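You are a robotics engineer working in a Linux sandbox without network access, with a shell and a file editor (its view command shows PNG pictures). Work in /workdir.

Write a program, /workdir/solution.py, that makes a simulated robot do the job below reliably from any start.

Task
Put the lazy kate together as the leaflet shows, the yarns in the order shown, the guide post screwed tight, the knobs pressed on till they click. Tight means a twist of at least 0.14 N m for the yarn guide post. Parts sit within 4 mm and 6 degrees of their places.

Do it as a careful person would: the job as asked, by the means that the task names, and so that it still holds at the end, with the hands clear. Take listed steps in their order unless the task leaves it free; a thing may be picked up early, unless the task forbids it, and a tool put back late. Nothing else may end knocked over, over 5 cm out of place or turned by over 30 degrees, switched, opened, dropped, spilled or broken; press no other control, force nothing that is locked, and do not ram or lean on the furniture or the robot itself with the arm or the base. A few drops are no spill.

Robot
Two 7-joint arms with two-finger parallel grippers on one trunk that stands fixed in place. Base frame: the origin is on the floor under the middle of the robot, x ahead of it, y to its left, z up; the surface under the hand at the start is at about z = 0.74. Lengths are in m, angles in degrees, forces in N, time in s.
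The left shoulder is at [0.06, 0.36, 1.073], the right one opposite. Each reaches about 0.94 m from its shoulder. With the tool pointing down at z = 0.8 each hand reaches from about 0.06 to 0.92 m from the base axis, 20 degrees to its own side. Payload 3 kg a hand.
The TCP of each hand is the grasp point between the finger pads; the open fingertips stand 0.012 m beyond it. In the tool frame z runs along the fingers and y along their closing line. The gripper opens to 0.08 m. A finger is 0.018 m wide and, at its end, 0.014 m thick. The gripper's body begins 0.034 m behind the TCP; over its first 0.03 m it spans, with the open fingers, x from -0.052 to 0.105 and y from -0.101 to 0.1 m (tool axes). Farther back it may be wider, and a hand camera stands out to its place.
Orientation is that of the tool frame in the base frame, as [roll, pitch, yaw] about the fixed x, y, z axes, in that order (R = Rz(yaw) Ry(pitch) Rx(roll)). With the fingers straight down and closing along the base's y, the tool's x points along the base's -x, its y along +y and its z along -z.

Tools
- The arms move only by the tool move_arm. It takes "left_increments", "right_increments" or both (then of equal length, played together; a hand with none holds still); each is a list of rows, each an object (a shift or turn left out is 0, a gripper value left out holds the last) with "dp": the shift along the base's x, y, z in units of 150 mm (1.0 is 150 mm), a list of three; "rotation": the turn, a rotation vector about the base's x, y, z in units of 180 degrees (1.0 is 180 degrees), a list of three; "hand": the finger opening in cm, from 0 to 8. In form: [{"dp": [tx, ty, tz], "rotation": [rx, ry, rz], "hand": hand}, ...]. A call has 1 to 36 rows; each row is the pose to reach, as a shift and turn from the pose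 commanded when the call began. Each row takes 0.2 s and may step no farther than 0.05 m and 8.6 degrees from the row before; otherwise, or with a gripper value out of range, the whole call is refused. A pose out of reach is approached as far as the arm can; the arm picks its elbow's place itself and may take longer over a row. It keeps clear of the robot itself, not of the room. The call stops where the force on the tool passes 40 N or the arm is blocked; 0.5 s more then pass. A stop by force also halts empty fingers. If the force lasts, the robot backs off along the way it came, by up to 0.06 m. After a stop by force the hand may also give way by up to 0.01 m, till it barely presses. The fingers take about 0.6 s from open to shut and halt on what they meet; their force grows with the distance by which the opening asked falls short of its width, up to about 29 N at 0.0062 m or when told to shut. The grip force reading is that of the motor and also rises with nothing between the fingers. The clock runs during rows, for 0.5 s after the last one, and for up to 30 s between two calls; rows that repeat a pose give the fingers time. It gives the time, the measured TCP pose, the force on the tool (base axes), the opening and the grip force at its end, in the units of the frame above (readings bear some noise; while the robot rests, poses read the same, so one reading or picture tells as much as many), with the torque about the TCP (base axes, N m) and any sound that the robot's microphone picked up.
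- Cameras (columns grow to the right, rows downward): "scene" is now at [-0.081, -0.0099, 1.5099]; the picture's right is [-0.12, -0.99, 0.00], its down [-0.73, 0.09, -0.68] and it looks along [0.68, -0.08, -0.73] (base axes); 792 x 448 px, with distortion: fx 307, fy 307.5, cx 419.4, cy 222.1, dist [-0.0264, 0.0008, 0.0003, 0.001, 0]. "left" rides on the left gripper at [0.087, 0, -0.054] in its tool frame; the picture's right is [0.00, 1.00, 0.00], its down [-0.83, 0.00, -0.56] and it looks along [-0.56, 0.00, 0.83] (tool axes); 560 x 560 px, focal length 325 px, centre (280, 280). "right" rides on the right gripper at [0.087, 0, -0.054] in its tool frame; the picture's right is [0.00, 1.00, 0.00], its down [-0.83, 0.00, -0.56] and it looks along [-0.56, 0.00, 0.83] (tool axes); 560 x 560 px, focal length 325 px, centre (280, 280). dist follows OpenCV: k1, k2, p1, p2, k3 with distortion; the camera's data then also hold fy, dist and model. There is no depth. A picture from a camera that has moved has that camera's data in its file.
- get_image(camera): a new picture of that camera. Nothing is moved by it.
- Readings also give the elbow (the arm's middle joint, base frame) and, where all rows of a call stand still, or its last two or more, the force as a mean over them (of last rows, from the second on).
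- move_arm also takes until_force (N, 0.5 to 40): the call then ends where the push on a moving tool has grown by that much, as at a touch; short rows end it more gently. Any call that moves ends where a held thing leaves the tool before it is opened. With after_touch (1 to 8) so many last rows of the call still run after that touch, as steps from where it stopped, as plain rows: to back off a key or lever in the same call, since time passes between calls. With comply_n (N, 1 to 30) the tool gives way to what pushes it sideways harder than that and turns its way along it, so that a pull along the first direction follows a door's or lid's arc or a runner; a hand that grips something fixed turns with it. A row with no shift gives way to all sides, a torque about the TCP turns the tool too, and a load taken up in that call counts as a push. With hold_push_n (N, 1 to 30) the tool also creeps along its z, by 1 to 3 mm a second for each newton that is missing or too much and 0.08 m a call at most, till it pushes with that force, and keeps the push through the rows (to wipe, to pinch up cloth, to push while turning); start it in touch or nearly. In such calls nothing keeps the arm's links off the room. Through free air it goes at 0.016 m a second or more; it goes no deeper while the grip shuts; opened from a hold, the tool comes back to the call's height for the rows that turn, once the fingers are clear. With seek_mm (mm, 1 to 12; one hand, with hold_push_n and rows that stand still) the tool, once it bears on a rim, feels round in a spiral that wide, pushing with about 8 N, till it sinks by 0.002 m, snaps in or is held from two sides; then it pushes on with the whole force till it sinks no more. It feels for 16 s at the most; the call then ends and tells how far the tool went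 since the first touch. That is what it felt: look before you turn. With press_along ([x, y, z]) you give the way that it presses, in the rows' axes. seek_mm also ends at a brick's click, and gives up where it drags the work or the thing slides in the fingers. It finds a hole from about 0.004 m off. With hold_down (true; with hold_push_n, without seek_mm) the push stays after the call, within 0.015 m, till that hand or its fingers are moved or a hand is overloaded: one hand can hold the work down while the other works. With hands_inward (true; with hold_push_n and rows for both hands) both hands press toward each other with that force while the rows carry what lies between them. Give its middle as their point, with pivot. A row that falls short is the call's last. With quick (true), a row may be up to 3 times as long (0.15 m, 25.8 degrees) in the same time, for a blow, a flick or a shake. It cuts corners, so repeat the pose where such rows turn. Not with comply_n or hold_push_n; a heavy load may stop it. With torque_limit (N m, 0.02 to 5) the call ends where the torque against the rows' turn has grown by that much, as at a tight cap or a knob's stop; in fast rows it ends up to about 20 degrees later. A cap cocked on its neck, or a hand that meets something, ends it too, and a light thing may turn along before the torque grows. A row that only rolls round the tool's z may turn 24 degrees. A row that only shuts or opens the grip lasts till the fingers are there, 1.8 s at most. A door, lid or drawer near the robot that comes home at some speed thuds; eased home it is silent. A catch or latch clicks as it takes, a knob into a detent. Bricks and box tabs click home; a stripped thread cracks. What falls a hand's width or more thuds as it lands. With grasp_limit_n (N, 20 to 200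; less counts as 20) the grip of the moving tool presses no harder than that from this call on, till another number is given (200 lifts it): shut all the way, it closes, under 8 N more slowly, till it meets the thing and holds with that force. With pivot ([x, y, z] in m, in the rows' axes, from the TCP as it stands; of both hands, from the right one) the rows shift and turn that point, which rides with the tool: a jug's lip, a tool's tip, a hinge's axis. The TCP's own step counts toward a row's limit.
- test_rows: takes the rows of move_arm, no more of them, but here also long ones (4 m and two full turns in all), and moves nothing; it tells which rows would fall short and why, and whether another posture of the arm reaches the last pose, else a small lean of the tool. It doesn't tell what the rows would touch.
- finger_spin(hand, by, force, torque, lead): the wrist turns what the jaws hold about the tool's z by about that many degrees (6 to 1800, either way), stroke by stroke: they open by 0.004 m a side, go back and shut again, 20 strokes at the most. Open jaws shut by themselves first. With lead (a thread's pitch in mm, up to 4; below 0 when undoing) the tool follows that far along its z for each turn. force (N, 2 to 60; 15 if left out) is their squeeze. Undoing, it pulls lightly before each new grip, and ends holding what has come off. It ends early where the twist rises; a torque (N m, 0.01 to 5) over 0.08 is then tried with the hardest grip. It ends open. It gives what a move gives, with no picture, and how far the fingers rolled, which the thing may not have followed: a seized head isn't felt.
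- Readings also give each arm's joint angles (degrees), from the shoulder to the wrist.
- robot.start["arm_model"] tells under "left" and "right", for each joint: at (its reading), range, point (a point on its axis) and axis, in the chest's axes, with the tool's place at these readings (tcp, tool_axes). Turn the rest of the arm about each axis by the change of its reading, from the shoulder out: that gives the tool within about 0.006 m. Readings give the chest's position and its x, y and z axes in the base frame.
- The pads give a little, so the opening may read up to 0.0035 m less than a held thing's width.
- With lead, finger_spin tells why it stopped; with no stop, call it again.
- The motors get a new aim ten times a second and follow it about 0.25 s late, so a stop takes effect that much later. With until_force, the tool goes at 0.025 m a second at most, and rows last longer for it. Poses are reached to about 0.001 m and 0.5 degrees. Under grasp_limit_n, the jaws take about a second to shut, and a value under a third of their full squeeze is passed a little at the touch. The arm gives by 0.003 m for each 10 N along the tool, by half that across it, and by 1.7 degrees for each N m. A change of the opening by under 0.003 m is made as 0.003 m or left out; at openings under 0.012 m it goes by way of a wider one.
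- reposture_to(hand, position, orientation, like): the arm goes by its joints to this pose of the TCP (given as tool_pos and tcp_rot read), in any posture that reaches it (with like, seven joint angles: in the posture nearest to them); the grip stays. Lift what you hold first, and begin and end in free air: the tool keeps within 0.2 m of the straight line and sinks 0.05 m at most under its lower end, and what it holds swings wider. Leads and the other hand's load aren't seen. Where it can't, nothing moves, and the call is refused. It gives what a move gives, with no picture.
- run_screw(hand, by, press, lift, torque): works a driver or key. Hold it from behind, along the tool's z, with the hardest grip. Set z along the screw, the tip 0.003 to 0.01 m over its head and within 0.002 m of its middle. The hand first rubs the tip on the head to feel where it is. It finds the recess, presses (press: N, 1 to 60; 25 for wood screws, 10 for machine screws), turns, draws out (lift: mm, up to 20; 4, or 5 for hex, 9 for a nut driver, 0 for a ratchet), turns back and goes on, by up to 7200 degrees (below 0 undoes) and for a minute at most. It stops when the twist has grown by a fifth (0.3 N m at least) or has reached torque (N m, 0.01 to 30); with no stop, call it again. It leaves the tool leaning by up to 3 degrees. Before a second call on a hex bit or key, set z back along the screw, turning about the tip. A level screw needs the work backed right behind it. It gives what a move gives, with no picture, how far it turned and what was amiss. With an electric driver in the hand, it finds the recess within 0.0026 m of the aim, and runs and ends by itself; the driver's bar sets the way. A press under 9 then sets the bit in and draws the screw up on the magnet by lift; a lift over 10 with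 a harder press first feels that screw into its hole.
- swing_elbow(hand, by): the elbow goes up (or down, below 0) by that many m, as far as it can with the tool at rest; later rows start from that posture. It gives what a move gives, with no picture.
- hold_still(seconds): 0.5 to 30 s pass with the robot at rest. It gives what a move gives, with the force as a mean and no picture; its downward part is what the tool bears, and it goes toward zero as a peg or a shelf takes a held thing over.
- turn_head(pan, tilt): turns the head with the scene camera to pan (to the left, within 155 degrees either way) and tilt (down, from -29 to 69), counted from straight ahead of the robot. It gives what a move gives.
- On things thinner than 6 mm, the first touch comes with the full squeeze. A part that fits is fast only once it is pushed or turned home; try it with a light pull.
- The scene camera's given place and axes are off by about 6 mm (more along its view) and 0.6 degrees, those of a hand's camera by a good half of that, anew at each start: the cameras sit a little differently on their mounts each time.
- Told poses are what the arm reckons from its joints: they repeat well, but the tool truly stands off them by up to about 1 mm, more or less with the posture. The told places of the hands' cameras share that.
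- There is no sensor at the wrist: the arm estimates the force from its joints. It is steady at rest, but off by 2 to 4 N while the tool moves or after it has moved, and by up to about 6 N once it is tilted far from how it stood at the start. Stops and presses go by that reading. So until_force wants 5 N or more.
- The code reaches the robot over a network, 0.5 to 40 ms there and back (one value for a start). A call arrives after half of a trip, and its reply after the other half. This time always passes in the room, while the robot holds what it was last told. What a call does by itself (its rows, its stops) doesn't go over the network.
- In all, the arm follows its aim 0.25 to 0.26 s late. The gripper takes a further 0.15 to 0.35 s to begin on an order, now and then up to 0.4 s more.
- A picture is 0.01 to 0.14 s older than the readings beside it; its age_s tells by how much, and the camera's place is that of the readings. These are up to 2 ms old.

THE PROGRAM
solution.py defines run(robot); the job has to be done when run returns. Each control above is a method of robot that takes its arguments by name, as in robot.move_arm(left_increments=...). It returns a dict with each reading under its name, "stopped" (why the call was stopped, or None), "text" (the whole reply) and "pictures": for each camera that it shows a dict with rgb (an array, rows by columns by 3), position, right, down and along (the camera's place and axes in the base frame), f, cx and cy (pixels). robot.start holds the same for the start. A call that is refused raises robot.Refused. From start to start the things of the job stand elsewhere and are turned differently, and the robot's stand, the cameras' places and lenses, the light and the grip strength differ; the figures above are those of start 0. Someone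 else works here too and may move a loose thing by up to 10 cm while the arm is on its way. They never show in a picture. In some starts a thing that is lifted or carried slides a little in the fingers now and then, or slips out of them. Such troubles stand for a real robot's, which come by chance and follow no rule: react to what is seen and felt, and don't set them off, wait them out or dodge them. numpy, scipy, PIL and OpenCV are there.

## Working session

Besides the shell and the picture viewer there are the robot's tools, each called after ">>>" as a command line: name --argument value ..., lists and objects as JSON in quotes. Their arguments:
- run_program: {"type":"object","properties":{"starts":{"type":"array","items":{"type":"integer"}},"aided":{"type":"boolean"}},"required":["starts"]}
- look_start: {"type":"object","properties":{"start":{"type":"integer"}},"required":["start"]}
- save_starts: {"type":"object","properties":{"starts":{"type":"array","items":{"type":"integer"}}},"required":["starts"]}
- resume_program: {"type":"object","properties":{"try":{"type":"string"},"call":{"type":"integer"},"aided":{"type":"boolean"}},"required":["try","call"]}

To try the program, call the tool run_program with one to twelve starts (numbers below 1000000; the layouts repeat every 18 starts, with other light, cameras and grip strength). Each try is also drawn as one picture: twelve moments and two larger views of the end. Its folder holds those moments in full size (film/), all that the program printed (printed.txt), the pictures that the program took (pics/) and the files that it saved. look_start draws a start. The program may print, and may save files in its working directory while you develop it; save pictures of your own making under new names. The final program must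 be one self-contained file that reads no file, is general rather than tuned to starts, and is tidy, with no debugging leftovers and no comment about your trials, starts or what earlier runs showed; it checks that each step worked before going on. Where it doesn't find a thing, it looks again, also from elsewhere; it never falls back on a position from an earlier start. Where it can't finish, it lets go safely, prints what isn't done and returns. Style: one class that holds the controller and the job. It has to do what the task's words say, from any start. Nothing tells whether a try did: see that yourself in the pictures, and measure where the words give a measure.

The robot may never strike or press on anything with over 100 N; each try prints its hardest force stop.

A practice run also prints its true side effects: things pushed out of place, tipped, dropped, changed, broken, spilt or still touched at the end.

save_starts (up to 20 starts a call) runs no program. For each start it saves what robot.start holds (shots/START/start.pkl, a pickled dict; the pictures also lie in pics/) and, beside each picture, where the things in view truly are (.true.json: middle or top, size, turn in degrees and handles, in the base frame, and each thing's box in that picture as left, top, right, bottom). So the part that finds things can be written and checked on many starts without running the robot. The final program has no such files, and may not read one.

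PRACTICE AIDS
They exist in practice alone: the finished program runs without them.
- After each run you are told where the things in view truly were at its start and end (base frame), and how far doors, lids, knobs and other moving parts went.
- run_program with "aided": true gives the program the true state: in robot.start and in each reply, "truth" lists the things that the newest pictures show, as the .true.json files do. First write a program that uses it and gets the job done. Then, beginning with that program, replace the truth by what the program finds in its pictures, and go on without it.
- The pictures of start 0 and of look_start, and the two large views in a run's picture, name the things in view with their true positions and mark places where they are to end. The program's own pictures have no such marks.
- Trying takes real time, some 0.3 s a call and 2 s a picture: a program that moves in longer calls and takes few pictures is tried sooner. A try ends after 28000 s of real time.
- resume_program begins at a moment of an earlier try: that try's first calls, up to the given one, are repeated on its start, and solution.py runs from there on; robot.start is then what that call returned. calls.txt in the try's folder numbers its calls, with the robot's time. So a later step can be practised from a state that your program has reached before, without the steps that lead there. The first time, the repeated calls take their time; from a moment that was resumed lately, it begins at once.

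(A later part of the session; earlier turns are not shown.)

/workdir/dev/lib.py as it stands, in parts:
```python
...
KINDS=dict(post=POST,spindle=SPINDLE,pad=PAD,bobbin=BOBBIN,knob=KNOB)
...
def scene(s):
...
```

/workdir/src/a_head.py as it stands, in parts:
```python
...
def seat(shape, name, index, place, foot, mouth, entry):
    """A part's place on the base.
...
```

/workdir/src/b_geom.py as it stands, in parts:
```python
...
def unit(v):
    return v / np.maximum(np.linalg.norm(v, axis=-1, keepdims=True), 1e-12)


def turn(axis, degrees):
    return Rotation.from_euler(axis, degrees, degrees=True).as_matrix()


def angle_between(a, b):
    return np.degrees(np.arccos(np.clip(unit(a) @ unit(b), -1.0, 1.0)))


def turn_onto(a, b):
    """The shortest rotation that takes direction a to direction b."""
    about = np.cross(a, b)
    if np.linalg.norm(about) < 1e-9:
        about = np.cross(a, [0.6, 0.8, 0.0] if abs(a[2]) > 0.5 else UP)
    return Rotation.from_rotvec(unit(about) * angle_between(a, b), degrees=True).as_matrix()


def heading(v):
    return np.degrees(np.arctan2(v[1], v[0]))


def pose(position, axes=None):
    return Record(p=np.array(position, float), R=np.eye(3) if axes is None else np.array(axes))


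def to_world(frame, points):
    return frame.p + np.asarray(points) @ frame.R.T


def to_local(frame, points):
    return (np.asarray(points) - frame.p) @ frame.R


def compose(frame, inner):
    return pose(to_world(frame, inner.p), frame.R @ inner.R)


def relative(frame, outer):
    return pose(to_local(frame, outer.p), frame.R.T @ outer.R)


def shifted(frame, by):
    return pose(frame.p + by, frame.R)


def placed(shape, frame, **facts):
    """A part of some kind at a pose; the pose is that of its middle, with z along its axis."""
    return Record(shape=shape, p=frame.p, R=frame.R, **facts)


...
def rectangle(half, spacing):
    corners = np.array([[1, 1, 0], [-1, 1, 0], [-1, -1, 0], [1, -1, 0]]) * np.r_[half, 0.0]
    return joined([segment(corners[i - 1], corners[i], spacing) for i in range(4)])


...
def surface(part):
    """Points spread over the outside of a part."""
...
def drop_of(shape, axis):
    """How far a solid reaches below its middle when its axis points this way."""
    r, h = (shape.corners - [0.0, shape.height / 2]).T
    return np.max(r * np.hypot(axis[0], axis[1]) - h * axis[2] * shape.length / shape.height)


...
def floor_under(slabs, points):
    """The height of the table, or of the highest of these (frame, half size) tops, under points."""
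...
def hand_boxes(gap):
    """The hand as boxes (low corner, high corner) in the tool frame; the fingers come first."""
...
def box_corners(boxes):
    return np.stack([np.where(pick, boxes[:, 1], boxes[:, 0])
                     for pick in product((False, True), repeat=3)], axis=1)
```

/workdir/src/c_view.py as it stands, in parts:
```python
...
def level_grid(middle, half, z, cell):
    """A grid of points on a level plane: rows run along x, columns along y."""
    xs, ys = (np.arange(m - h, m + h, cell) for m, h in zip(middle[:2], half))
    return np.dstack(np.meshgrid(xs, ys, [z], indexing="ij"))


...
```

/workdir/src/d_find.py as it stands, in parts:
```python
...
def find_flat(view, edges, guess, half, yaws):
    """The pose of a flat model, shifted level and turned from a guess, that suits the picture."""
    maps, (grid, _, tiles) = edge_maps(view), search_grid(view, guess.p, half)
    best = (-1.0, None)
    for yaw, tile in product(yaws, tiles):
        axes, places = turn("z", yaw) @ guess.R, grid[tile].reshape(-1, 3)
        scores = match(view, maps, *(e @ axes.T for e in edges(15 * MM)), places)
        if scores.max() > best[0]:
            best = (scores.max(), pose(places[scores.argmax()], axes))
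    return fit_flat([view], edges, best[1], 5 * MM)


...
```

```bash
cd /workdir; python3 - <<'E'
p='/workdir/src/d_find.py'; s=open(p).read()
s=s.replace('''    for yaw, tile in product(yaws, tiles):
        axes, places = turn("z", yaw) @ guess.R, grid[tile].reshape(-1, 3)
''','''    for yaw, rise, tile in product(yaws, (-5 * MM, 0.0, 5 * MM), tiles):
        axes, places = turn("z", yaw) @ guess.R, grid[tile].reshape(-1, 3) + rise * UP
''').replace("shifted level and turned from a guess","shifted and turned from a guess")
open(p,'w').write(s)
p='/workdir/src/b_geom.py'; s=open(p).read()
s=s.replace('''def turn(axis, degrees):
    return Rotation.from_euler(axis, degrees, degrees=True).as_matrix()
''','''def turn(axis, degrees):
    """The rotation about the x, y or z axis."""
    i = "xyz".index(axis)
    j, k = (i + 1) % 3, (i + 2) % 3
    axes = np.eye(3)
    axes[j, j] = axes[k, k] = np.cos(np.radians(degrees))
    axes[k, j], axes[j, k] = np.sin(np.radians(degrees)), -np.sin(np.radians(degrees))
    return axes


def turn_between(a, b):
    """The rotation vector in degrees that takes the axes of pose a to those of pose b."""
    return Rotation.from_matrix(b.R @ a.R.T).as_rotvec(degrees=True)
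''')
open(p,'w').write(s)
E
cat > src/e_plan.py <<'E'


# ---------------------------------------------------------------------------- reach and room
DOWN = np.diag([-1.0, 1.0, -1.0])
LENS = np.array([0.087, 0.0, -0.054])
SIGHT = unit(np.array([-0.56, 0.0, 0.83]))
FULL_STRETCH = 0.705
WIDE_OPEN = 80 * MM
FINGERTIP = 12 * MM


def attitude(yaw, tilt, roll=0.0):
    """The tool's axes; with all angles 0 it points down, and a tilt above 0 raises its camera."""
    return turn("z", yaw) @ turn("y", tilt) @ turn("x", roll) @ DOWN


def easy_yaw(hand, point):
    """The tool's yaw at a point for which the last joint is in the middle of its range."""
    return heading(point - hand.shoulder) - 45.0 * hand.side


def angles_of(hand, tool):
    """Yaw, tilt and roll of the tool, with the yaw counted the way the wrist can turn."""
    axes, easy = tool.R @ DOWN, easy_yaw(hand, tool.p)
    return np.array([easy + (heading(axes[:, 0]) - easy + 180.0) % 360.0 - 180.0,
                     -np.degrees(np.arcsin(axes[2, 0])), heading(axes[2, :0:-1])])


def stretch(hand, tool):
    """The distance from the shoulder to the wrist."""
    z = tool.R[:, 2]
    flange = tool.p - 0.207 * z - hand.shoulder
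    return np.linalg.norm(flange - 0.088 * unit(flange - (flange @ z) * z))


def strain(hand, tool):
    """How awkward a pose is for the arm; infinite beyond its range."""
    twist = abs(angles_of(hand, tool)[0] - easy_yaw(hand, tool.p))
    reach = stretch(hand, tool)
    if twist > 150.0 or reach > FULL_STRETCH:
        return np.inf
    backward = tool.R[:, 2] @ unit((hand.shoulder - tool.p) * [1, 1, 0])
    return (twist / 140.0) ** 4 + max(reach - 0.66, 0.0) / 0.035 + 5.0 * max(backward - 0.4, 0.0)


def effort(hand, tool):
    """How far a pose is from where the hand is now."""
    swing = np.abs(angles_of(hand, tool) - angles_of(hand, hand.tool)).sum()
    return np.linalg.norm(tool.p - hand.tool.p) + swing / 300.0


def within_reach(hand, tool):
    """A pose, drawn toward the shoulder if it is too far for the arm."""
    excess = max(stretch(hand, tool) - FULL_STRETCH, 0.0)
    return shifted(tool, 1.05 * excess * unit((hand.shoulder - tool.p) * [1, 1, 0]))


def sweep(hand, start, goal):
    """Closely spaced tool poses that lead from start to goal."""
    a, b = angles_of(hand, start), angles_of(hand, goal)
    count = int(max(np.linalg.norm(goal.p - start.p) / (10 * MM), np.abs(b - a).sum() / 3.9)) + 1
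    return [within_reach(hand, pose(start.p + (goal.p - start.p) * t, attitude(*(a + (b - a) * t))))
            for t in np.arange(1, count + 1) / count]


def path_through(hand, waypoints, step):
    """The poses for the rows of a move, with a pause at each waypoint so that no corner is cut."""
    path = [hand.tool]
    for goal in waypoints:
        poses = sweep(hand, path[-1], goal)
        for this, following in zip(poses, poses[1:]):
            if (np.linalg.norm(following.p - path[-1].p) > step
                    or np.linalg.norm(turn_between(path[-1], following)) > 8.0):
                path.append(this)
        path += [poses[-1]] * 2
    return path[1:]


def rows_for(hand, path):
    return [{"dp": ((tool.p - hand.tool.p) / 0.15).tolist(),
             "rotation": (turn_between(hand.tool, tool) / 180.0).tolist()} for tool in path]


def make_scene(slabs, leaflet, parts):
    """What a hand must keep clear of: level tops with their rims, and points on all else."""
    rims = [to_world(frame, rectangle(half, 4 * MM)[0]) for frame, half in slabs]
    points = [surface(part) for part in parts]
    if leaflet:
        points.append(to_world(leaflet, level_grid((0, 0), LEAFLET_HALF + 5 * MM, 0, 10 * MM)))
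    flat = [np.vstack([np.zeros((0, 3))] + [p.reshape(-1, 3) for p in group])
            for group in (rims, points)]
    return Record(slabs=slabs, leaflet=leaflet, parts=parts, rims=flat[0], points=flat[1])


def without(scene, part, *others):
    """The scene without one part, and with some others."""
    parts = [p for p in scene.parts if p is not part] + list(others)
    return make_scene(scene.slabs, scene.leaflet, parts)


def room(scene, tool, gap, held=None):
    """The space left between the hand, with what it holds, and the things; -1 if it is too low."""
    boxes = hand_boxes(gap)
    margins = np.array([1, 1, 1, 1, 2.5, 3, 3, 3, 3, 5, 10]) * MM

    def space(points):
        local = to_local(tool, points)
        local = local[(np.abs(local[:, :2]) < 0.15).all(axis=1), None]
        outside = np.maximum(boxes[:, 0] - local, local - boxes[:, 1]).max(axis=2) - margins
        return outside.min(initial=40 * MM)

    corners = to_world(tool, box_corners(boxes))
    heights = corners[..., 2] - floor_under(scene.slabs, corners) - margins[:, None]
    if heights.min() < 0 or space(scene.rims) < 0:
        return -1.0
    if held is None:
        return space(scene.points)
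    part, shape = compose(tool, held), held.shape
    if part.p[2] - drop_of(shape, part.R[:, 2]) < floor_under(scene.slabs, part.p) + 5 * MM:
        return -1.0
    local = to_local(part, np.vstack([scene.points, scene.rims]))
    outside = np.maximum(np.hypot(local[:, 0], local[:, 1]) - shape.radius,
                         np.abs(local[:, 2]) - shape.length / 2)
    return min(space(scene.points), outside.min())


def crowding(space):
    """The cost of having so little space; infinite if there is none."""
    return np.inf if space < 0 else 2.0 * np.exp(-space / (4 * MM))


def route(scene, hand, goal, gap):
    """Waypoints of the lowest clear way to a pose, or None."""
    ends = [room(scene, tool, gap, hand.held) for tool in (hand.tool, goal)]
    near_end, midway = min(0.7 * min(ends), 8 * MM), 12 * MM
    lowest = max(hand.tool.p[2], goal.p[2])
    for height in [None] + list(np.arange(lowest, 1.16, 0.02)):
        over = [within_reach(hand, pose([*tool.p[:2], height], tool.R))
                for tool in (hand.tool, goal) if height]
        waypoints = over + [goal]
        poses = (p for a, b in zip([hand.tool] + over, waypoints) for p in sweep(hand, a, b))
        if all(room(scene, p, gap, hand.held) >= (
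                near_end if min(np.linalg.norm((p.p - e.p)[:2]) for e in (hand.tool, goal)) < 0.03
                else max(near_end, midway * (min(ends) > 0))) for p in poses):
            return [w for w, before in zip(waypoints, [hand.tool] + over)
                    if w is goal or abs(w.p - before.p).max() > MM or not np.allclose(w.R, before.R)]
    return None


def best_first(options, further_cost, batch=25):
    """Yield the usable ones of some (cost, option) pairs, roughly from the cheapest on.

    further_cost is slow to work out, so that is done batch by batch.
    """
    ranked = sorted((pair for pair in options if np.isfinite(pair[0])), key=lambda pair: pair[0])
    totals = ((cost + further_cost(option), option) for cost, option in ranked)
    usable = (pair for pair in totals if np.isfinite(pair[0]))
    while chosen := list(islice(usable, batch)):
        yield from (option for _, option in sorted(chosen, key=lambda pair: pair[0]))


# ---------------------------------------------------------------------------- plans
def aimed(target, yaw, tilt, distance):
    """The tool pose whose camera looks at a point from so far away."""
    axes = attitude(yaw, tilt)
    return pose(target - axes @ (distance * SIGHT + LENS), axes)


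def look_plans(scene, hand, target, radius, earlier):
    """Poses that give a clear, close look at a thing from another side than the earlier views."""
    def further_cost(plan):
        tool = plan.poses[0]
        line = to_world(tool, LENS) - target
        offsets = scene.points - target
        along = offsets @ unit(line)
        aside = np.linalg.norm(offsets - np.outer(along, unit(line)), axis=1)
        blocking = (along > 0) & (along < np.linalg.norm(line)) & (aside < radius)
        blocking &= np.hypot(offsets[:, 0], offsets[:, 1]) > radius + 5 * MM
        return crowding(room(scene, tool, WIDE_OPEN) - 12 * MM) + min(blocking.sum() / 6, 3.0)

    options = []
    for yaw, tilt, far in product(range(-135, 136, 15), (-20, -8, 4, 16, 30), (1, 1.3, 1.7, 2.2)):
        tool = aimed(target, easy_yaw(hand, target) + yaw, tilt, far * (0.13 + radius))
        apart = min([angle_between(tool.R @ SIGHT, view.camera.R[:, 2]) for view in earlier] + [45])
        cost = 1.5 * (far - 1) + (45 - apart) / 10 + abs(tilt - 4) / 40
        options.append((cost + strain(hand, tool) + effort(hand, tool), Record(poses=[tool])))
    return best_first(options, further_cost)


def slant_of(held):
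    """The tool's tilt at which a held part is upright."""
    return np.degrees(np.arctan2(held.R[0, 2], -held.R[2, 2]))


def carrying(held, yaw, lean=0.0):
    """The tool's axes for holding a part with its axis leaning so far from the vertical."""
    wanted = turn("y", -np.sign(slant_of(held)) * lean) @ UP
    return turn("z", yaw) @ turn_onto(DOWN @ held.R[:, 2], wanted) @ DOWN


def holding(held, axes, middle):
    """The tool pose with these axes that has the middle of the held part at a point."""
    return pose(middle - axes @ held.p, axes)


def opening_for(shape):
    return shape.width + 14 * MM


def clear_above(tool, top):
    """A pose raised so that the fingertips are well above some height."""
    return shifted(tool, UP * max(top + FINGERTIP + 15 * MM - tool.p[2], 20 * MM))


def insert_plans(scene, hand, held, base, seat):
    """Ways to hold a part over its seat and to lower it there."""
    shape, mouth = held.shape, to_world(base, seat.mouth)

    def further_cost(plan):
        for plan.depth in np.arange(seat.travel, seat.entry, -2 * MM):
            home = shifted(plan.poses[0], -plan.depth * UP)
            space = room(scene, home, opening_for(shape))
            if space > 0 or shape is not PAD:
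                break
        plan.poses.append(home)
        return strain(hand, home) + (0.0 if shape is PAD and space > 0 else crowding(space))

    options = []
    in_line = heading(base.R[:, 1]) - heading(carrying(held, 0.0) @ held.R[:, 0])
    for yaw in range(0, 360, 15) if abs(slant_of(held)) <= shape.slant else ():
        axes = carrying(held, in_line + yaw)
        tool = holding(held, axes, mouth + UP * shape.length / 2)
        askew = 4.0 * abs(np.sin(np.radians(yaw))) if shape is POST else 0.0
        options.append((strain(hand, tool) + effort(hand, tool) + askew,
                        Record(axes=axes, poses=[tool])))
    return best_first(options, further_cost)


def free_spots(scene, shape, holes):
    """Level places where a part could be stood for a moment."""
    spots = []
    for frame, half in scene.slabs:
        reach = np.maximum(half - 20 * MM, 0.0)
        lines = [np.linspace(-r, r, 1 + int(np.ceil(r / (17 * MM)))) for r in reach]
        grid = to_world(frame, [(x, y, 0.0) for x, y in product(*lines)])
        things = np.vstack([scene.points, scene.rims[scene.rims[:, 2] > frame.p[2] + 10 * MM]])
        for spot in grid[floor_under(scene.slabs, grid) < frame.p[2] + MM]:
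            if (np.linalg.norm((things - spot)[:, :2], axis=1).min() > shape.radius + 22 * MM
                    and np.linalg.norm(holes - spot, axis=1).min() > shape.radius + 14 * MM):
                spots.append(spot)
    return spots


def rest_plans(scene, hand, held, spots, goal):
    """Ways to set a part down nearer to upright: on its foot, or on its side if it is upside down."""
    shape, slant = held.shape, abs(slant_of(held))
    leans = {0: 0.0}
    if shape is KNOB:
        leans = {0: 0.0, 8: 0.4, 16: 0.9} if slant < 100 else {85: 0.0, 90: 0.5}

    def further_cost(plan):
        return crowding(room(scene, plan.poses[1], opening_for(shape)))

    options = []
    for (lean, cost), yaw in product(leans.items(), range(0, 360, 15)):
        axes = carrying(held, yaw, lean)
        axis = axes @ held.R[:, 2]
        for spot in spots:
            tool = holding(held, axes, spot + UP * drop_of(shape, axis))
            way = np.linalg.norm(spot - hand.tool.p) + 2.0 * np.linalg.norm(spot - goal)
            axis_after = UP if lean < 45 else unit(axis * [1, 1, 0])
            after = pose(spot + UP * drop_of(shape, axis_after), turn_onto(UP, axis_after))
            options.append((cost + 3.0 * way + strain(hand, tool),
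                            Record(poses=[shifted(tool, 30 * MM * UP), tool],
                                   after=placed(shape, after, yarn=held.yarn))))
    return best_first(options, further_cost)


def grasp_plans(scene, hand, part, slants):
    """Ways to take a part with the fingers at these angles to its axis."""
    shape, gap = part.shape, opening_for(part.shape)
    top = surface(part)[:, 2].max()

    def further_cost(plan):
        for raised in np.arange(0.0, 6.1 * MM, 1.0 * MM):
            tool = shifted(plan.tool, raised * UP)
            space = room(scene, tool, gap)
            if space > 0:
                plan.tool, plan.poses = tool, [clear_above(tool, top), tool]
                if min(room(scene, p, gap) for p in sweep(hand, tool, plan.poses[0])) > 0:
                    return raised / (4 * MM) + crowding(space)
            elif -1 < space < -6 * MM:
                break
        return np.inf

    options = []
    ends = (1, -1) if shape.reversible and part.R[2, 2] < 0.5 else (1,)
    for end, slant, spin in product(ends, slants, range(0, 360, 15)):
        axis = end * part.R[:, 2]
        frame = pose(part.p, turn_onto(UP, axis))
        axes = frame.R @ attitude(heading(axis) + spin, slant)
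        if axes[2, 2] < -0.6 and abs(axes[2, 1]) < 0.3:
            along = shape.grip[1] + (shape.grip[0] - shape.grip[1]) * np.cos(np.radians(slant))
            tool = pose(part.p + axis * (along - shape.length / 2), axes)
            cost = abs(slant) / 15 + 4.0 * abs(axes[2, 1]) + strain(hand, tool) + effort(hand, tool)
            options.append((cost, Record(tool=tool, frame=frame, slant=slant)))
    return best_first(options, further_cost)


def held_by(plan, part):
    """The part as it will lie in the hand."""
    return placed(part.shape, relative(plan.tool, plan.frame), yarn=part.yarn)


def direct_plans(scene, hand, part, base, seat):
    """Grasps from which this hand can put a part straight into its seat."""
    slants = [0] + [s * side for s in (10, 18, 24, 30, 46, 62, 66, 75) for side in (1, -1)]
    others, verdicts = without(scene, part), {}
    for plan in grasp_plans(scene, hand, part, [s for s in slants if abs(s) <= part.shape.slant]):
        if plan.slant not in verdicts:
            verdicts[plan.slant] = any(insert_plans(others, hand, held_by(plan, part), base, seat))
        if verdicts[plan.slant]:
            yield plan
E
cat > dev/t_plan.py <<'E'
exec(open('/workdir/dev/lib.py').read())
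import time
def mkhand(n):
    side=1 if n=='left' else -1
    return Record(name=n,side=side,shoulder=np.array([.06,.36*side,1.073]),tool=pose([.5,.2*side,.95],attitude(0,0)),held=None)
H=[mkhand('left'),mkhand('right')]
for s in map(int,sys.argv[1:]):
    S=scene(s); t=[t for t in S.al if 'leaf' in t['name']][0]
    leaf=pose(np.array(t['centre'])-[.022,0,0],turn('z',t['yaw']+90)@turn('y',-60))
    loose=[placed(KINDS[k],ps,yarn=None) for k,ps,t in S.parts]; seated=[]
    print('== start',s,S.b)
    for st in SEATS:
        sc=make_scene(S.slabs,leaf,loose+seated)
        part=[p for p in loose if p.shape is st.shape][0]; t0=time.time(); L=[]
        for h in H:
            pl=next(direct_plans(sc,h,part,S.base,st),None)
            if pl: 
                ip=next(insert_plans(without(sc,part),h,held_by(pl,part),S.base,st))
                L.append(f"{h.name[0]} sl{pl.slant} {angles_of(h,pl.tool).round().astype(int)} z{pl.tool.p[2]:.3f} -> {angles_of(h,ip.poses[0]).round().astype(int)} d{ip.depth*1000:.0f}")
        print(f"{st.name:16s}{(part.p-S.b)[:2].round(2)} T{angle_between(part.R[:,2],UP):.0f} {time.time()-t0:.1f}s",*L)
        loose=[p for p in loose if p is not part]; seated.append(placed(st.shape,pose(to_world(S.base,st.middle))))
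E
OMP_NUM_THREADS=1 python3 dev/t_plan.py 0 5 12
```

```text
== start 0 [ 0.675 -0.02   0.77 ]
guide post      [-0.04 -0.37] T91 0.0s
right spindle   [0.11 0.22] T0 0.3s l sl-10 [  0 -10   0] z0.850 -> [-30 -10   0] d22
middle spindle  [0.11 0.27] T0 0.3s l sl0 [0 0 0] z0.850 -> [-30   0   0] d22
left spindle    [0.11 0.32] T0 0.3s l sl0 [0 0 0] z0.850 -> [-30   0   0] d22
right cork pad  [-0.13  0.11] T0 2.1s l sl10 [-45  10   0] z0.762 -> [-180   10    0] d47 r sl0 [30  0  0] z0.761 -> [15  0  0] d45
middle cork pad [0.18 0.38] T15 1.2s l sl-24 [ 0 -9  0] z0.758 -> [-15 -24   0] d35
left cork pad   [0.18 0.28] T22 1.3s l sl-30 [-13  -9  -6] z0.760 -> [-15 -30   0] d49
right bobbin    [-0.1  -0.22] T0 0.4s l sl-10 [-45 -10   0] z0.821 -> [-30 -10   0] d96 r sl0 [0 0 0] z0.821 -> [15  0  0] d96
middle bobbin   [ 0.17 -0.35] T0 0.3s r sl-10 [ 30 -10   0] z0.821 -> [ 45 -10   0] d96
left bobbin     [ 0.17 -0.26] T0 0.2s r sl-10 [  0 -10   0] z0.821 -> [ 45 -10   0] d96
right knob      [0.01 0.22] T0 0.4s l sl-10 [-30 -10   0] z0.763 -> [-30 -10   0] d11
middle knob     [-0.12  0.17] T0 0.5s l sl0 [0 0 0] z0.761 -> [-15   0   0] d11 r sl0 [15  0  0] z0.761 -> [15  0  0] d11
left knob       [0.08 0.39] T0 0.2s l sl0 [0 0 0] z0.761 -> [-15   0   0] d11
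== start 5 [ 0.625 -0.12   0.77 ]
guide post      [-0.12 -0.32] T91 0.0s
right spindle   [0.11 0.22] T0 0.6s l sl-10 [  0 -10   0] z0.850 -> [-45 -10   0] d22 r sl-18 [ 30 -18   0] z0.850 -> [  0 -18   0] d22
middle spindle  [0.11 0.27] T0 0.6s l sl0 [0 0 0] z0.850 -> [-45   0   0] d22 r sl-30 [ 30 -30   0] z0.848 -> [ 60 -30   0] d22
left spindle    [0.11 0.32] T0 0.4s l sl0 [0 0 0] z0.850 -> [-30   0   0] d22 r sl-46 [ 30 -46   0] z0.846 -> [  0 -46   0] d22
right cork pad  [0.15 0.38] T0 0.5s l sl-10 [  0 -10   0] z0.762 -> [-45 -10   0] d47
middle cork pad [-0.14  0.05] T19 3.1s l sl0 [  0 -19   0] z0.760 -> [-30   0   0] d45 r sl0 [  0 -19   0] z0.760 -> [15  0  0] d45
left cork pad   [0.17 0.24] T0 1.4s l sl0 [0 0 0] z0.761 -> [-30   0   0] d45
right bobbin    [-0.02 -0.21] T0 0.2s r sl0 [0 0 0] z0.821 -> [0 0 0] d96
middle bobbin   [ 0.19 -0.37] T15 0.2s r sl-24 [ 0 -9  0] z0.818 -> [ 45 -24   0] d96
left bobbin     [ 0.01 -0.42] T14 0.2s r sl0 [ 90 -14   0] z0.817 -> [30  0  0] d96
right knob      [-0.13 -0.06] T0 0.5s l sl-10 [  0 -10   0] z0.762 -> [-45 -10   0] d11 r sl0 [0 0 0] z0.761 -> [0 0 0] d11
middle knob     [0.03 0.37] T0 0.4s l sl0 [0 0 0] z0.761 -> [-30   0   0] d11 r sl-30 [ 15 -30   0] z0.765 -> [ 15 -30   0] d11
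left knob       [-0.04  0.29] T0 0.4s l sl0 [0 0 0] z0.761 -> [-30   0   0] d11 r sl0 [15  0  0] z0.761 -> [15  0  0] d11
== start 12 [ 0.675 -0.12   0.77 ]
guide post      [-0.07 -0.33] T91 0.0s
right spindle   [0.11 0.22] T0 0.8s l sl-24 [  0 -24   0] z0.849 -> [-30 -24   0] d22 r sl-30 [ 30 -30   0] z0.848 -> [  0 -30   0] d22
middle spindle  [0.11 0.27] T0 0.4s l sl-10 [  0 -10   0] z0.850 -> [-30 -10   0] d22 r sl-46 [ 30 -46   0] z0.846 -> [-30 -46   0] d22
left spindle    [0.11 0.32] T0 0.3s l sl0 [0 0 0] z0.850 -> [-30   0   0] d22
right cork pad  [-0.08  0.37] T0 1.8s l sl24 [ 0 24  0] z0.764 -> [-195   24    0] d39 r sl-10 [ 45 -10   0] z0.762 -> [  0 -10   0] d47
middle cork pad [0.18 0.36] T17 1.0s l sl-30 [  0 -13   0] z0.759 -> [-30 -30   0] d39
left cork pad   [0.07 0.4 ] T0 1.4s l sl0 [0 0 0] z0.761 -> [-15   0   0] d45
right bobbin    [-0.12 -0.19] T0 0.4s l sl-24 [-45 -24   0] z0.821 -> [-30 -24   0] d96 r sl0 [0 0 0] z0.821 -> [0 0 0] d96
middle bobbin   [ 0.09 -0.38] T0 0.3s r sl0 [0 0 0] z0.821 -> [30  0  0] d96
left bobbin     [ 0.01 -0.34] T0 0.2s r sl0 [0 0 0] z0.821 -> [30  0  0] d96
right knob      [0.04 0.26] T0 0.7s l sl-24 [-15 -24   0] z0.764 -> [-45 -24   0] d11 r sl-18 [ 30 -18   0] z0.763 -> [ 15 -18   0] d11
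middle knob     [-0.1   0.24] T0 0.4s l sl10 [ 0 10  0] z0.763 -> [-180   10    0] d11 r sl0 [15  0  0] z0.761 -> [15  0  0] d11
left knob       [0.16 0.26] T0 0.3s l sl-18 [-15 -18   0] z0.763 -> [-15 -18   0] d11
```

```bash
cd /workdir; python3 - <<'E'
p='/workdir/src/e_plan.py'; s=open(p).read()
s=s.replace('''def sweep(hand, start, goal):''','''def sweep(hand, start, goal, step=10 * MM):''').replace("np.linalg.norm(goal.p - start.p) / (10 * MM), np.abs","np.linalg.norm(goal.p - start.p) / step, np.abs")
s=s.replace("poses = sweep(hand, path[-1], goal)\n","poses = sweep(hand, path[-1], goal, min(step, 10 * MM))\n")
i=s.index('def best_first'); j=s.index('# ---------------------------------------------------------------------------- plans')
s=s[:i]+'''def best_first(plans, further_cost, batch=25):
    """Yield the usable ones of some plans, roughly from the cheapest on.

    further_cost completes a plan. That is slow, so it is done batch by batch.
    """
    def usable():
        for plan in sorted(plans, key=lambda plan: plan.cost):
            if np.isfinite(plan.cost):
                plan.cost += further_cost(plan)
            if np.isfinite(plan.cost):
                yield plan

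    source = usable()
    while chosen := list(islice(source, batch)):
        yield from sorted(chosen, key=lambda plan: plan.cost)


'''+s[j:]
i=s.index('# ---------------------------------------------------------------------------- plans')
s=s[:i]+'''# ---------------------------------------------------------------------------- plans
# A plan is a record with a cost and the tool poses to go through.
def aimed(target, yaw, tilt, distance):
    """The tool pose whose camera looks at a point from so far away."""
    axes = attitude(yaw, tilt)
    return pose(target - axes @ (distance * SIGHT + LENS), axes)


def overview_plans(hand, target, yaw, tilt, distance):
    """A look from higher up than anything on the board, and looks from near there."""
    for more_yaw, farther in product((0, 15, -15), (0.0, 0.06)):
        tool = aimed(target, yaw + more_yaw, tilt, distance + farther)
        sight = tool.R @ SIGHT
        tool = shifted(tool, sight * max(TABLE_Z + 0.17 - tool.p[2], 0.0) / sight[2])
        yield Record(poses=[within_reach(hand, tool)])


def look_plans(scene, hand, target, radius, earlier):
    """Poses that give a clear, close look at a thing from another side than the earlier views."""
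    def further_cost(plan):
        tool = plan.poses[0]
        line = to_world(tool, LENS) - target
        offsets = scene.points - target
        along = offsets @ unit(line)
        aside = np.linalg.norm(offsets - np.outer(along, unit(line)), axis=1)
        blocking = (along > 0) & (along < np.linalg.norm(line)) & (aside < radius)
        blocking &= np.hypot(offsets[:, 0], offsets[:, 1]) > radius + 5 * MM
        space = min(room(scene, shifted(tool, -drop * UP), WIDE_OPEN) for drop in (0.0, 12 * MM))
        return crowding(space - 8 * MM) + min(blocking.sum() / 6, 3.0)

    plans = []
    for yaw, tilt, far in product(range(-135, 136, 15), (-20, -8, 4, 16, 30), (1, 1.3, 1.7, 2.2)):
        tool = aimed(target, easy_yaw(hand, target) + yaw, tilt, far * (0.13 + 1.5 * radius))
        apart = min([angle_between(tool.R @ SIGHT, view.camera.R[:, 2]) for view in earlier] + [45])
        cost = 1.5 * (far - 1) + (45 - apart) / 10 + abs(tilt - 4) / 40
        plans.append(Record(cost=cost + strain(hand, tool) + effort(hand, tool), poses=[tool]))
    return best_first(plans, further_cost)


def slant_of(held):
    """The tool's tilt at which a held part is upright."""
    return np.degrees(np.arctan2(held.R[0, 2], -held.R[2, 2]))


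def holding(held, place, yaw, lean=0.0):
    """The tool pose that has a held part standing on a point, leaning so far from upright."""
    axis = turn("y", -np.sign(slant_of(held)) * lean) @ UP
    axes = turn("z", yaw) @ turn_onto(DOWN @ held.R[:, 2], axis) @ DOWN
    return pose(place + UP * drop_of(held.shape, axis) - axes @ held.p, axes)


def opening_for(shape):
    return shape.width + 14 * MM


def clear_above(tool, top):
    """A pose raised so that the fingertips are well above some height."""
    return shifted(tool, UP * max(top + FINGERTIP + 15 * MM - tool.p[2], 20 * MM))


def insert_plans(scene, hand, held, base, seat):
    """Ways to see a seat from both sides of the held part, and then to lower the part into it."""
    shape, mouth = held.shape, to_world(base, seat.mouth)

    def further_cost(plan):
        over = holding(held, mouth, plan.yaw)
        for plan.depth in np.arange(seat.travel, seat.entry, -2 * MM):
            home = shifted(over, -plan.depth * UP)
            space = room(scene, home, opening_for(shape))
            if shape is not PAD or space > 0:
                break
        aside = over.R[:, 1] * (shape.radius + 20 * MM)
        for rise in np.arange(20 * MM, 0.14 if space > 0 else 0.0, 15 * MM):
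            looks = [within_reach(hand, shifted(over, rise * UP + s * aside)) for s in (1, -1)]
            if min(room(scene, p, shape.width, held) for p in sweep(hand, *looks)) > 8 * MM:
                plan.poses = looks + [over, home]
                return strain(hand, home) + 10.0 * rise + (0.0 if shape is PAD else crowding(space))
        return np.inf

    plans = []
    in_line = heading(base.R[:, 1]) - heading(holding(held, mouth, 0.0).R @ held.R[:, 0])
    for turned in range(0, 360, 15) if abs(slant_of(held)) <= shape.slant else ():
        tool = holding(held, mouth, in_line + turned)
        eyelet_askew = abs(np.sin(np.radians(turned))) if shape is POST else 0.0
        plans.append(Record(cost=strain(hand, tool) + effort(hand, tool) + 8.0 * eyelet_askew,
                            yaw=in_line + turned))
    return best_first(plans, further_cost, 8)


def free_spots(scene, shape, holes):
    """Level places where a part could be stood for a moment."""
    spots = []
    for frame, half in scene.slabs:
        reach = np.maximum(half - 20 * MM, 0.0)
        lines = [np.linspace(-r, r, 1 + int(np.ceil(r / (17 * MM)))) for r in reach]
        grid = to_world(frame, [(x, y, 0.0) for x, y in product(*lines)])
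        things = np.vstack([scene.points, scene.rims[scene.rims[:, 2] > frame.p[2] + 10 * MM]])
        for spot in grid[floor_under(scene.slabs, grid) < frame.p[2] + MM]:
            if (np.linalg.norm((things - spot)[:, :2], axis=1).min() > shape.radius + 22 * MM
                    and np.linalg.norm(holes - spot, axis=1).min() > shape.radius + 14 * MM):
                spots.append(spot)
    return spots


def rest_plans(scene, hand, held, spots, goal):
    """Ways to set a part down on its foot, or on its side if it is held upside down."""
    shape, leans = held.shape, {0: 0.0}
    if shape is KNOB:
        leans = {0: 0.0, 8: 0.4, 16: 0.9} if abs(slant_of(held)) < 100 else {85: 0.0, 90: 0.5}

    def further_cost(plan):
        tool = holding(held, plan.spot, plan.yaw, plan.lean)
        axis = UP if plan.lean < 45 else unit(tool.R @ held.R[:, 2] * [1, 1, 0])
        after = pose(plan.spot + UP * drop_of(shape, axis), turn_onto(UP, axis))
        plan.after = placed(shape, after, yarn=held.yarn)
        plan.poses = [shifted(tool, 25 * MM * UP), tool]
        return strain(hand, tool) + crowding(room(scene, tool, opening_for(shape)))

    plans = []
    for (lean, cost), yaw in product(leans.items(), range(0, 360, 15)):
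        lowest = to_world(holding(held, np.zeros(3), yaw, lean), box_corners(hand_boxes(0.0)))
        for spot in spots:
            if spot[2] + lowest[..., 2].min() > TABLE_Z:
                way = np.linalg.norm(spot - hand.tool.p) + 2.0 * np.linalg.norm(spot - goal)
                plans.append(Record(cost=cost + 3.0 * way, spot=spot, yaw=yaw, lean=lean))
    return best_first(plans, further_cost, 150)


def grasp_plans(scene, hand, part, slants):
    """Ways to take a part with the fingers at these angles to its axis."""
    shape, gap = part.shape, opening_for(part.shape)
    top = surface(part)[:, 2].max()

    def further_cost(plan):
        for raised in np.arange(0.0, 6.1 * MM, 1.0 * MM):
            tool = shifted(plan.tool, raised * UP)
            space = room(scene, tool, gap)
            if space > 0:
                plan.poses = [clear_above(tool, top), tool]
                plan.held = placed(shape, relative(tool, plan.frame), yarn=part.yarn)
                if min(room(scene, p, gap) for p in sweep(hand, tool, plan.poses[0])) > 0:
                    return raised / (4 * MM) + crowding(space)
            elif -1 < space < -6 * MM:
                break
        return np.inf

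    plans = []
    ends = (1, -1) if shape.reversible and part.R[2, 2] < 0.5 else (1,)
    for end, slant, spin in product(ends, slants, range(0, 360, 15)):
        axis = end * part.R[:, 2]
        frame = pose(part.p, turn_onto(UP, axis))
        axes = frame.R @ attitude(heading(axis) + spin, slant)
        if axes[2, 2] < -0.6 and abs(axes[2, 1]) < 0.3:
            along = shape.grip[1] + (shape.grip[0] - shape.grip[1]) * np.cos(np.radians(slant))
            tool = pose(part.p + axis * (along - shape.length / 2), axes)
            cost = abs(slant) / 15 + 4.0 * abs(axes[2, 1]) + strain(hand, tool) + effort(hand, tool)
            plans.append(Record(cost=cost, tool=tool, frame=frame, slant=slant))
    return best_first(plans, further_cost)


def followed_by(plans, next_plans):
    """Those grasps after which there is a way to go on."""
    onward = {}
    for plan in plans:
        if plan.slant not in onward:
            onward[plan.slant] = next(next_plans(plan.held), None)
        if onward[plan.slant]:
            plan.cost += onward[plan.slant].cost
            yield plan


def direct_plans(scene, hand, part, base, seat):
    """Grasps from which this hand can put a part straight into its seat."""
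    slants = [s for s in (0, 10, -10, 18, -18, 24, -24, 30, -30, 46, -46, 62, 66, 75)
              if abs(s) <= part.shape.slant]
    others = without(scene, part)
    return followed_by(grasp_plans(scene, hand, part, slants),
                       lambda held: insert_plans(others, hand, held, base, seat))


def staging_plans(scene, hands, hand, held, base, seat, holes):
    """Ways to set a part down so that it is better placed for being taken again."""
    verdicts = {}
    spots = free_spots(scene, held.shape, holes) if held.shape is not SPINDLE else []
    for plan in rest_plans(scene, hand, held, spots, to_world(base, seat.middle)):
        key = (*plan.spot, plan.yaw if plan.lean > 45 else None)
        if key not in verdicts:
            later = without(scene, None, plan.after)
            verdicts[key] = any(
                any(grasp_plans(later, taker, plan.after, (62, 66, -44)) if plan.lean > 45
                    else direct_plans(later, taker, plan.after, base, seat)) for taker in hands)
        if verdicts[key]:
            yield plan


def indirect_plans(scene, hands, hand, part, base, seat, holes):
    """Grasps from which this hand can set a part down to have it taken again."""
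    slants = [0, 10, -10, 20, -20, 30, -30, -44, -48, 62, 65, 70, 80, 152, 156, -134, -138]
    others = without(scene, part)
    return followed_by(grasp_plans(scene, hand, part, slants),
                       lambda held: staging_plans(others, hands, hand, held, base, seat, holes))
'''
open(p,'w').write(s)
E
cat > dev/t_plan.py <<'E'
exec(open('/workdir/dev/lib.py').read())
import time
def mkhand(n):
    side=1 if n=='left' else -1
    return Record(name=n,side=side,shoulder=np.array([.06,.36*side,1.073]),tool=pose([.5,.2*side,.95],attitude(0,0)),held=None)
H=[mkhand('left'),mkhand('right')]
A=lambda h,t: angles_of(h,t).round().astype(int)
for s in map(int,sys.argv[1:]):
    S=scene(s); t=[t for t in S.al if 'leaf' in t['name']][0]
    leaf=pose(np.array(t['centre'])-[.022,0,0],turn('z',t['yaw']+90)@turn('y',-60))
    loose=[placed(KINDS[k],ps,yarn=None) for k,ps,t in S.parts]; seated=[]
    if s==9:
        ks=[p for p in loose if p.shape is KNOB and p.R[2,2]<.5]
        for p,a in zip(ks,(92,-179)): p.R=turn('z',a)@turn('y',90)
    holes=np.vstack([to_world(S.base,np.vstack([BUSHES,STUD])),to_world(S.board,RACK_SLOTS)])
    print('== start',s,S.b)
    for st in SEATS:
      for it in range(4):
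        sc=make_scene(S.slabs,leaf,loose+seated)
        part=[p for p in loose if p.shape is st.shape][-1]; t0=time.time()
        o=[(pl.cost,h,pl) for h in H for pl in islice(direct_plans(sc,h,part,S.base,st),1)]
        loose=[p for p in loose if p is not part]
        if o:
            c,h,pl=min(o,key=lambda x:x[0]); ip=next(insert_plans(without(sc,part),h,pl.held,S.base,st))
            if it or c>5: print(f"{st.name:16s}{(part.p-S.b)[:2].round(2)} T{angle_between(part.R[:,2],UP):.0f} {time.time()-t0:.1f}s c{c:.1f} {h.name[0]} sl{pl.slant} {A(h,pl.poses[1])} z{pl.poses[1].p[2]:.3f} -> {A(h,ip.poses[2])} d{ip.depth*1000:.0f}")
            seated.append(placed(st.shape,pose(to_world(S.base,st.middle)))); break
        o=[(pl.cost,h,pl) for h in H for pl in islice(indirect_plans(sc,H,h,part,S.base,st,holes),1)]
        if not o: print(st.name,'NO PLAN',(part.p-S.b)[:2].round(2),f'{time.time()-t0:.1f}s'); break
        c,h,pl=min(o,key=lambda x:x[0]); rp=next(staging_plans(without(sc,part),H,h,pl.held,S.base,st,holes))
        print(f"{st.name:16s}{(part.p-S.b)[:2].round(2)} T{angle_between(part.R[:,2],UP):.0f} {time.time()-t0:.1f}s c{c:.1f} {h.name[0]} sl{pl.slant} {A(h,pl.poses[1])} z{pl.poses[1].p[2]:.3f} REST {A(h,rp.poses[1])} at {(rp.spot-S.base.p).round(3)} lean {rp.lean}")
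        loose.append(rp.after)
E
OMP_NUM_THREADS=1 python3 dev/t_plan.py 0 1 2 3 5 6 > /tmp/o1 2>&1 & OMP_NUM_THREADS=1 python3 dev/t_plan.py 9 11 12 13 14 16 > /tmp/o2 2>&1; wait; cat /tmp/o1 /tmp/o2
```

```text
== start 0 [ 0.675 -0.02   0.77 ]
guide post NO PLAN [-0.04 -0.37] 0.1s
right cork pad  [0.18 0.28] T22 0.8s c5.5 l sl-30 [-13  -9  -6] z0.760 -> [-30 -30   0] d39
== start 1 [ 0.625 -0.02   0.77 ]
guide post NO PLAN [-0.04 -0.39] 0.1s
== start 2 [0.575 0.03  0.77 ]
guide post      [-0.08 -0.38] T91 1.9s c6.9 r sl62 [ 59 -29   0] z0.764 REST [105  62   0] at [-0.05  -0.032  0.   ] lean 0
guide post      [-0.05 -0.03] T0 0.5s c2.5 l sl0 [-15   0   0] z0.821 -> [-105    0    0] d14
== start 3 [ 0.625 -0.17   0.77 ]
guide post      [-0.03 -0.38] T91 1.1s c6.9 r sl-44 [-54  47   0] z0.764 REST [ 60 -44   0] at [-0.05   0.032  0.   ] lean 0
guide post      [-0.05  0.03] T0 0.4s c2.2 r sl0 [0 0 0] z0.821 -> [90  0  0] d14
right cork pad  [0.18 0.34] T17 0.7s c5.7 l sl-24 [ 0 -7  0] z0.759 -> [-45 -24   0] d37
== start 5 [ 0.625 -0.12   0.77 ]
guide post      [-0.12 -0.32] T91 1.2s c6.2 r sl-44 [142  47   0] z0.764 REST [ 45 -44   0] at [-0.05  -0.032  0.   ] lean 0
guide post      [-0.05 -0.03] T0 0.5s c2.2 r sl0 [0 0 0] z0.821 -> [90  0  0] d14
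right spindle   [0.11 0.32] T0 0.4s c6.1 l sl10 [ 0 10  0] z0.850 -> [-195   10    0] d22
right cork pad  [0.17 0.24] T0 0.7s c5.2 l sl-10 [-15 -10   0] z0.762 -> [-45 -10   0] d47
== start 6 [ 0.575 -0.02   0.77 ]
guide post      [-0.12 -0.28] T91 1.3s c6.8 r sl62 [ 63 -29   0] z0.764 REST [105  62   0] at [-0.05  -0.032  0.   ] lean 0
guide post      [-0.05 -0.03] T0 0.4s c2.4 r sl0 [15  0  0] z0.821 -> [105   0   0] d14
left knob NO PLAN [-0.18  0.16] 1.4s
== start 9 [ 0.575 -0.02   0.77 ]
guide post NO PLAN [-0.05 -0.3 ] 0.1s
middle knob NO PLAN [-0.16  0.04] 13.9s
left knob NO PLAN [-0.12  0.42] 7.5s
== start 11 [ 0.575 -0.12   0.77 ]
guide post      [-0.12 -0.34] T91 2.8s c6.6 r sl-44 [-61  47   0] z0.764 REST [105 -44   0] at [-0.017 -0.065  0.   ] lean 0
guide post      [-0.02 -0.06] T0 0.7s c5.4 r sl0 [0 0 0] z0.821 -> [105   0   0] d14
== start 12 [ 0.675 -0.12   0.77 ]
guide post      [-0.07 -0.33] T91 1.7s c7.4 r sl70 [-36 -21   0] z0.764 REST [90 70  0] at [-0.05  -0.032  0.   ] lean 0
guide post      [-0.05 -0.03] T0 0.4s c2.3 r sl0 [0 0 0] z0.821 -> [90  0  0] d14
right spindle   [0.11 0.32] T0 0.8s c5.6 l sl-24 [  0 -24   0] z0.849 -> [-30 -24   0] d22
right cork pad  [0.07 0.4 ] T0 0.7s c6.4 l sl-24 [  0 -24   0] z0.764 -> [-45 -24   0] d41
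right knob      [0.16 0.26] T0 0.3s c7.3 l sl-24 [-15 -24   0] z0.764 -> [-45 -24   0] d11
== start 13 [ 0.575 -0.07   0.77 ]
guide post NO PLAN [-0.06 -0.33] 0.1s
== start 14 [0.575 0.03  0.77 ]
guide post      [-0.07 -0.3 ] T91 1.5s c7.5 r sl65 [126 -26   0] z0.764 REST [105  65   0] at [-0.05  -0.032  0.   ] lean 0
guide post      [-0.05 -0.03] T0 0.5s c2.5 l sl0 [-15   0   0] z0.821 -> [-105    0    0] d14
== start 16 [ 0.575 -0.02   0.77 ]
guide post NO PLAN [-0.08 -0.33] 0.1s
```

```bash
cd /workdir; cat > /tmp/a.py <<'E'
exec(open('/workdir/dev/t_plan.py').read().split('for s in map')[0])
for s in (6,9,0):
    S=scene(s); t=[t for t in S.al if 'leaf' in t['name']][0]
    leaf=pose(np.array(t['centre'])-[.022,0,0],turn('z',t['yaw']+90)@turn('y',-60))
    loose=[placed(KINDS[k],ps,yarn=None) for k,ps,t in S.parts if k==('knob' if s else k)]
    if s==9:
        ks=[p for p in loose if p.shape is KNOB and p.R[2,2]<.5]
        for p,a in zip(ks,(92,-179)): p.R=turn('z',a)@turn('y',90)
    seated=[placed(st.shape,pose(to_world(S.base,st.middle))) for st in SEATS[:10]] if s else []
    holes=np.vstack([to_world(S.base,np.vstack([BUSHES,STUD])),to_world(S.board,RACK_SLOTS)])
    sc=make_scene(S.slabs,leaf,loose+seated)
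    for part in [p for p in loose if p.R[2,2]<.5]:
        print(s,part.shape.name,part.p,part.R[:,2].round(2))
        sp=free_spots(without(sc,part),part.shape,holes); print(' spots',len(sp),[(q-S.base.p).round(3).tolist() for q in sp if q[2]>.76])
        for h in H:
            for pl in grasp_plans(sc,h,part,[-44,-48,-52,-60,62,65,70,80,90,-90,152,156,-134,-138,-145]):
                rp=next(rest_plans(without(sc,part),h,pl.held,sp,S.base.p),None)
                print('  ',h.name,pl.slant,A(h,pl.poses[1]),pl.poses[1].p[2].round(4),rp and (A(h,rp.poses[1]),rp.lean,(rp.spot-S.base.p).round(3)))
E
OMP_NUM_THREADS=1 python3 /tmp/a.py 2>&1 | awk '!/ (left|right) 1[0-9][0-9] | (left|right) -1[0-9][0-9] / || (++n%12==0)'
```

```text
6 knob [0.398 0.135 0.751] [ 0.  0. -1.]
 spots 129 [[-0.05, -0.13, 0.0], [-0.05, -0.098, 0.0], [-0.05, -0.065, 0.0], [-0.05, 0.065, 0.0], [-0.05, 0.098, 0.0], [-0.05, 0.13, 0.0]]
   left -138 [-142   42    0] 0.7569 None
   left -145 [ 8 35  0] 0.7561 None
   left 156 [ -7 -24   0] 0.7564 None
   left -138 [-52  42   0] 0.7569 None
   left 156 [-157  -24    0] 0.7564 None
   right -134 [143  46   0] 0.7567 None
   right -138 [173  42   0] 0.7569 None
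   right 152 [ 23 -28   0] 0.7563 None
   right 156 [ 38 -24   0] 0.7564 None
   right 156 [ -7 -24   0] 0.7564 None
   right -134 [248  46   0] 0.7567 None
9 knob [0.453 0.402 0.752] [-0.03  1.    0.  ]
 spots 128 [[-0.05, -0.13, 0.0], [-0.05, -0.098, 0.0], [-0.05, -0.065, 0.0], [-0.05, 0.065, 0.0], [-0.05, 0.098, 0.0], [-0.05, 0.13, 0.0]]
   left -44 [92 46  0] 0.756 None
   left -48 [92 42  0] 0.756 None
   left 62 [-88 -28   0] 0.756 None
   left -52 [92 38  0] 0.756 None
   left 65 [-88 -25   0] 0.756 None
   left 70 [-88 -20   0] 0.756 None
   left -60 [92 30  0] 0.756 None
   left 80 [-88 -10   0] 0.755 None
   left 90 [-88   0   0] 0.753 None
   left -90 [92  0  0] 0.753 None
9 knob [0.419 0.021 0.752] [-1.   -0.02  0.  ]
 spots 129 [[-0.05, -0.13, 0.0], [-0.05, -0.098, 0.0], [-0.05, -0.065, 0.0], [-0.05, 0.065, 0.0], [-0.05, 0.098, 0.0], [-0.05, 0.13, 0.0]]
   left -44 [-179   46    0] 0.756 None
   left -48 [-179   42    0] 0.756 None
   left -52 [-179   38    0] 0.756 None
   left 62 [  1 -28   0] 0.756 None
   left 65 [  1 -25   0] 0.756 None
   left -60 [-179   30    0] 0.756 None
   left 70 [  1 -20   0] 0.756 None
   left 80 [  1 -10   0] 0.755 None
   left 90 [1 0 0] 0.753 None
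   left -90 [-179    0    0] 0.753 None
   right -44 [181  46   0] 0.756 None
   right -48 [181  42   0] 0.756 None
   right -52 [181  38   0] 0.756 None
   right 62 [  1 -28   0] 0.756 None
   right 65 [  1 -25   0] 0.756 None
   right -60 [181  30   0] 0.756 None
   right 70 [  1 -20   0] 0.756 None
   right 80 [  1 -10   0] 0.755 None
   right 90 [1 0 0] 0.753 None
   right -90 [181   0   0] 0.753 None
0 guide post [ 0.63774481 -0.38745375  0.76117452] [ 0.33  0.95 -0.02]
 spots 128 [[-0.05, -0.13, 0.0], [-0.05, -0.098, 0.0], [-0.05, -0.065, 0.0], [-0.05, -0.032, 0.0], [-0.05, 0.032, 0.0], [-0.05, 0.065, 0.0], [-0.05, 0.098, 0.0], [-0.05, 0.13, 0.0], [-0.017, -0.13, 0.0], [-0.017, -0.098, 0.0], [-0.017, -0.065, 0.0], [-0.017, -0.032, 0.0], [-0.017, 0.0, 0.0], [-0.017, 0.032, 0.0], [-0.017, 0.065, 0.0], [-0.017, 0.098, 0.0], [-0.017, 0.13, 0.0], [0.017, -0.13, 0.0], [0.017, -0.065, 0.0], [0.017, -0.032, 0.0], [0.017, 0.032, 0.0], [0.017, 0.065, 0.0], [0.017, 0.13, 0.0], [0.05, -0.13, 0.0], [0.05, -0.098, 0.0], [0.05, -0.065, 0.0], [0.05, -0.032, 0.0], [0.05, 0.0, 0.0], [0.05, 0.032, 0.0], [0.05, 0.065, 0.0], [0.05, 0.098, 0.0], [0.05, 0.13, 0.0]]
   right -90 [71  1  0] 0.762 None
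```

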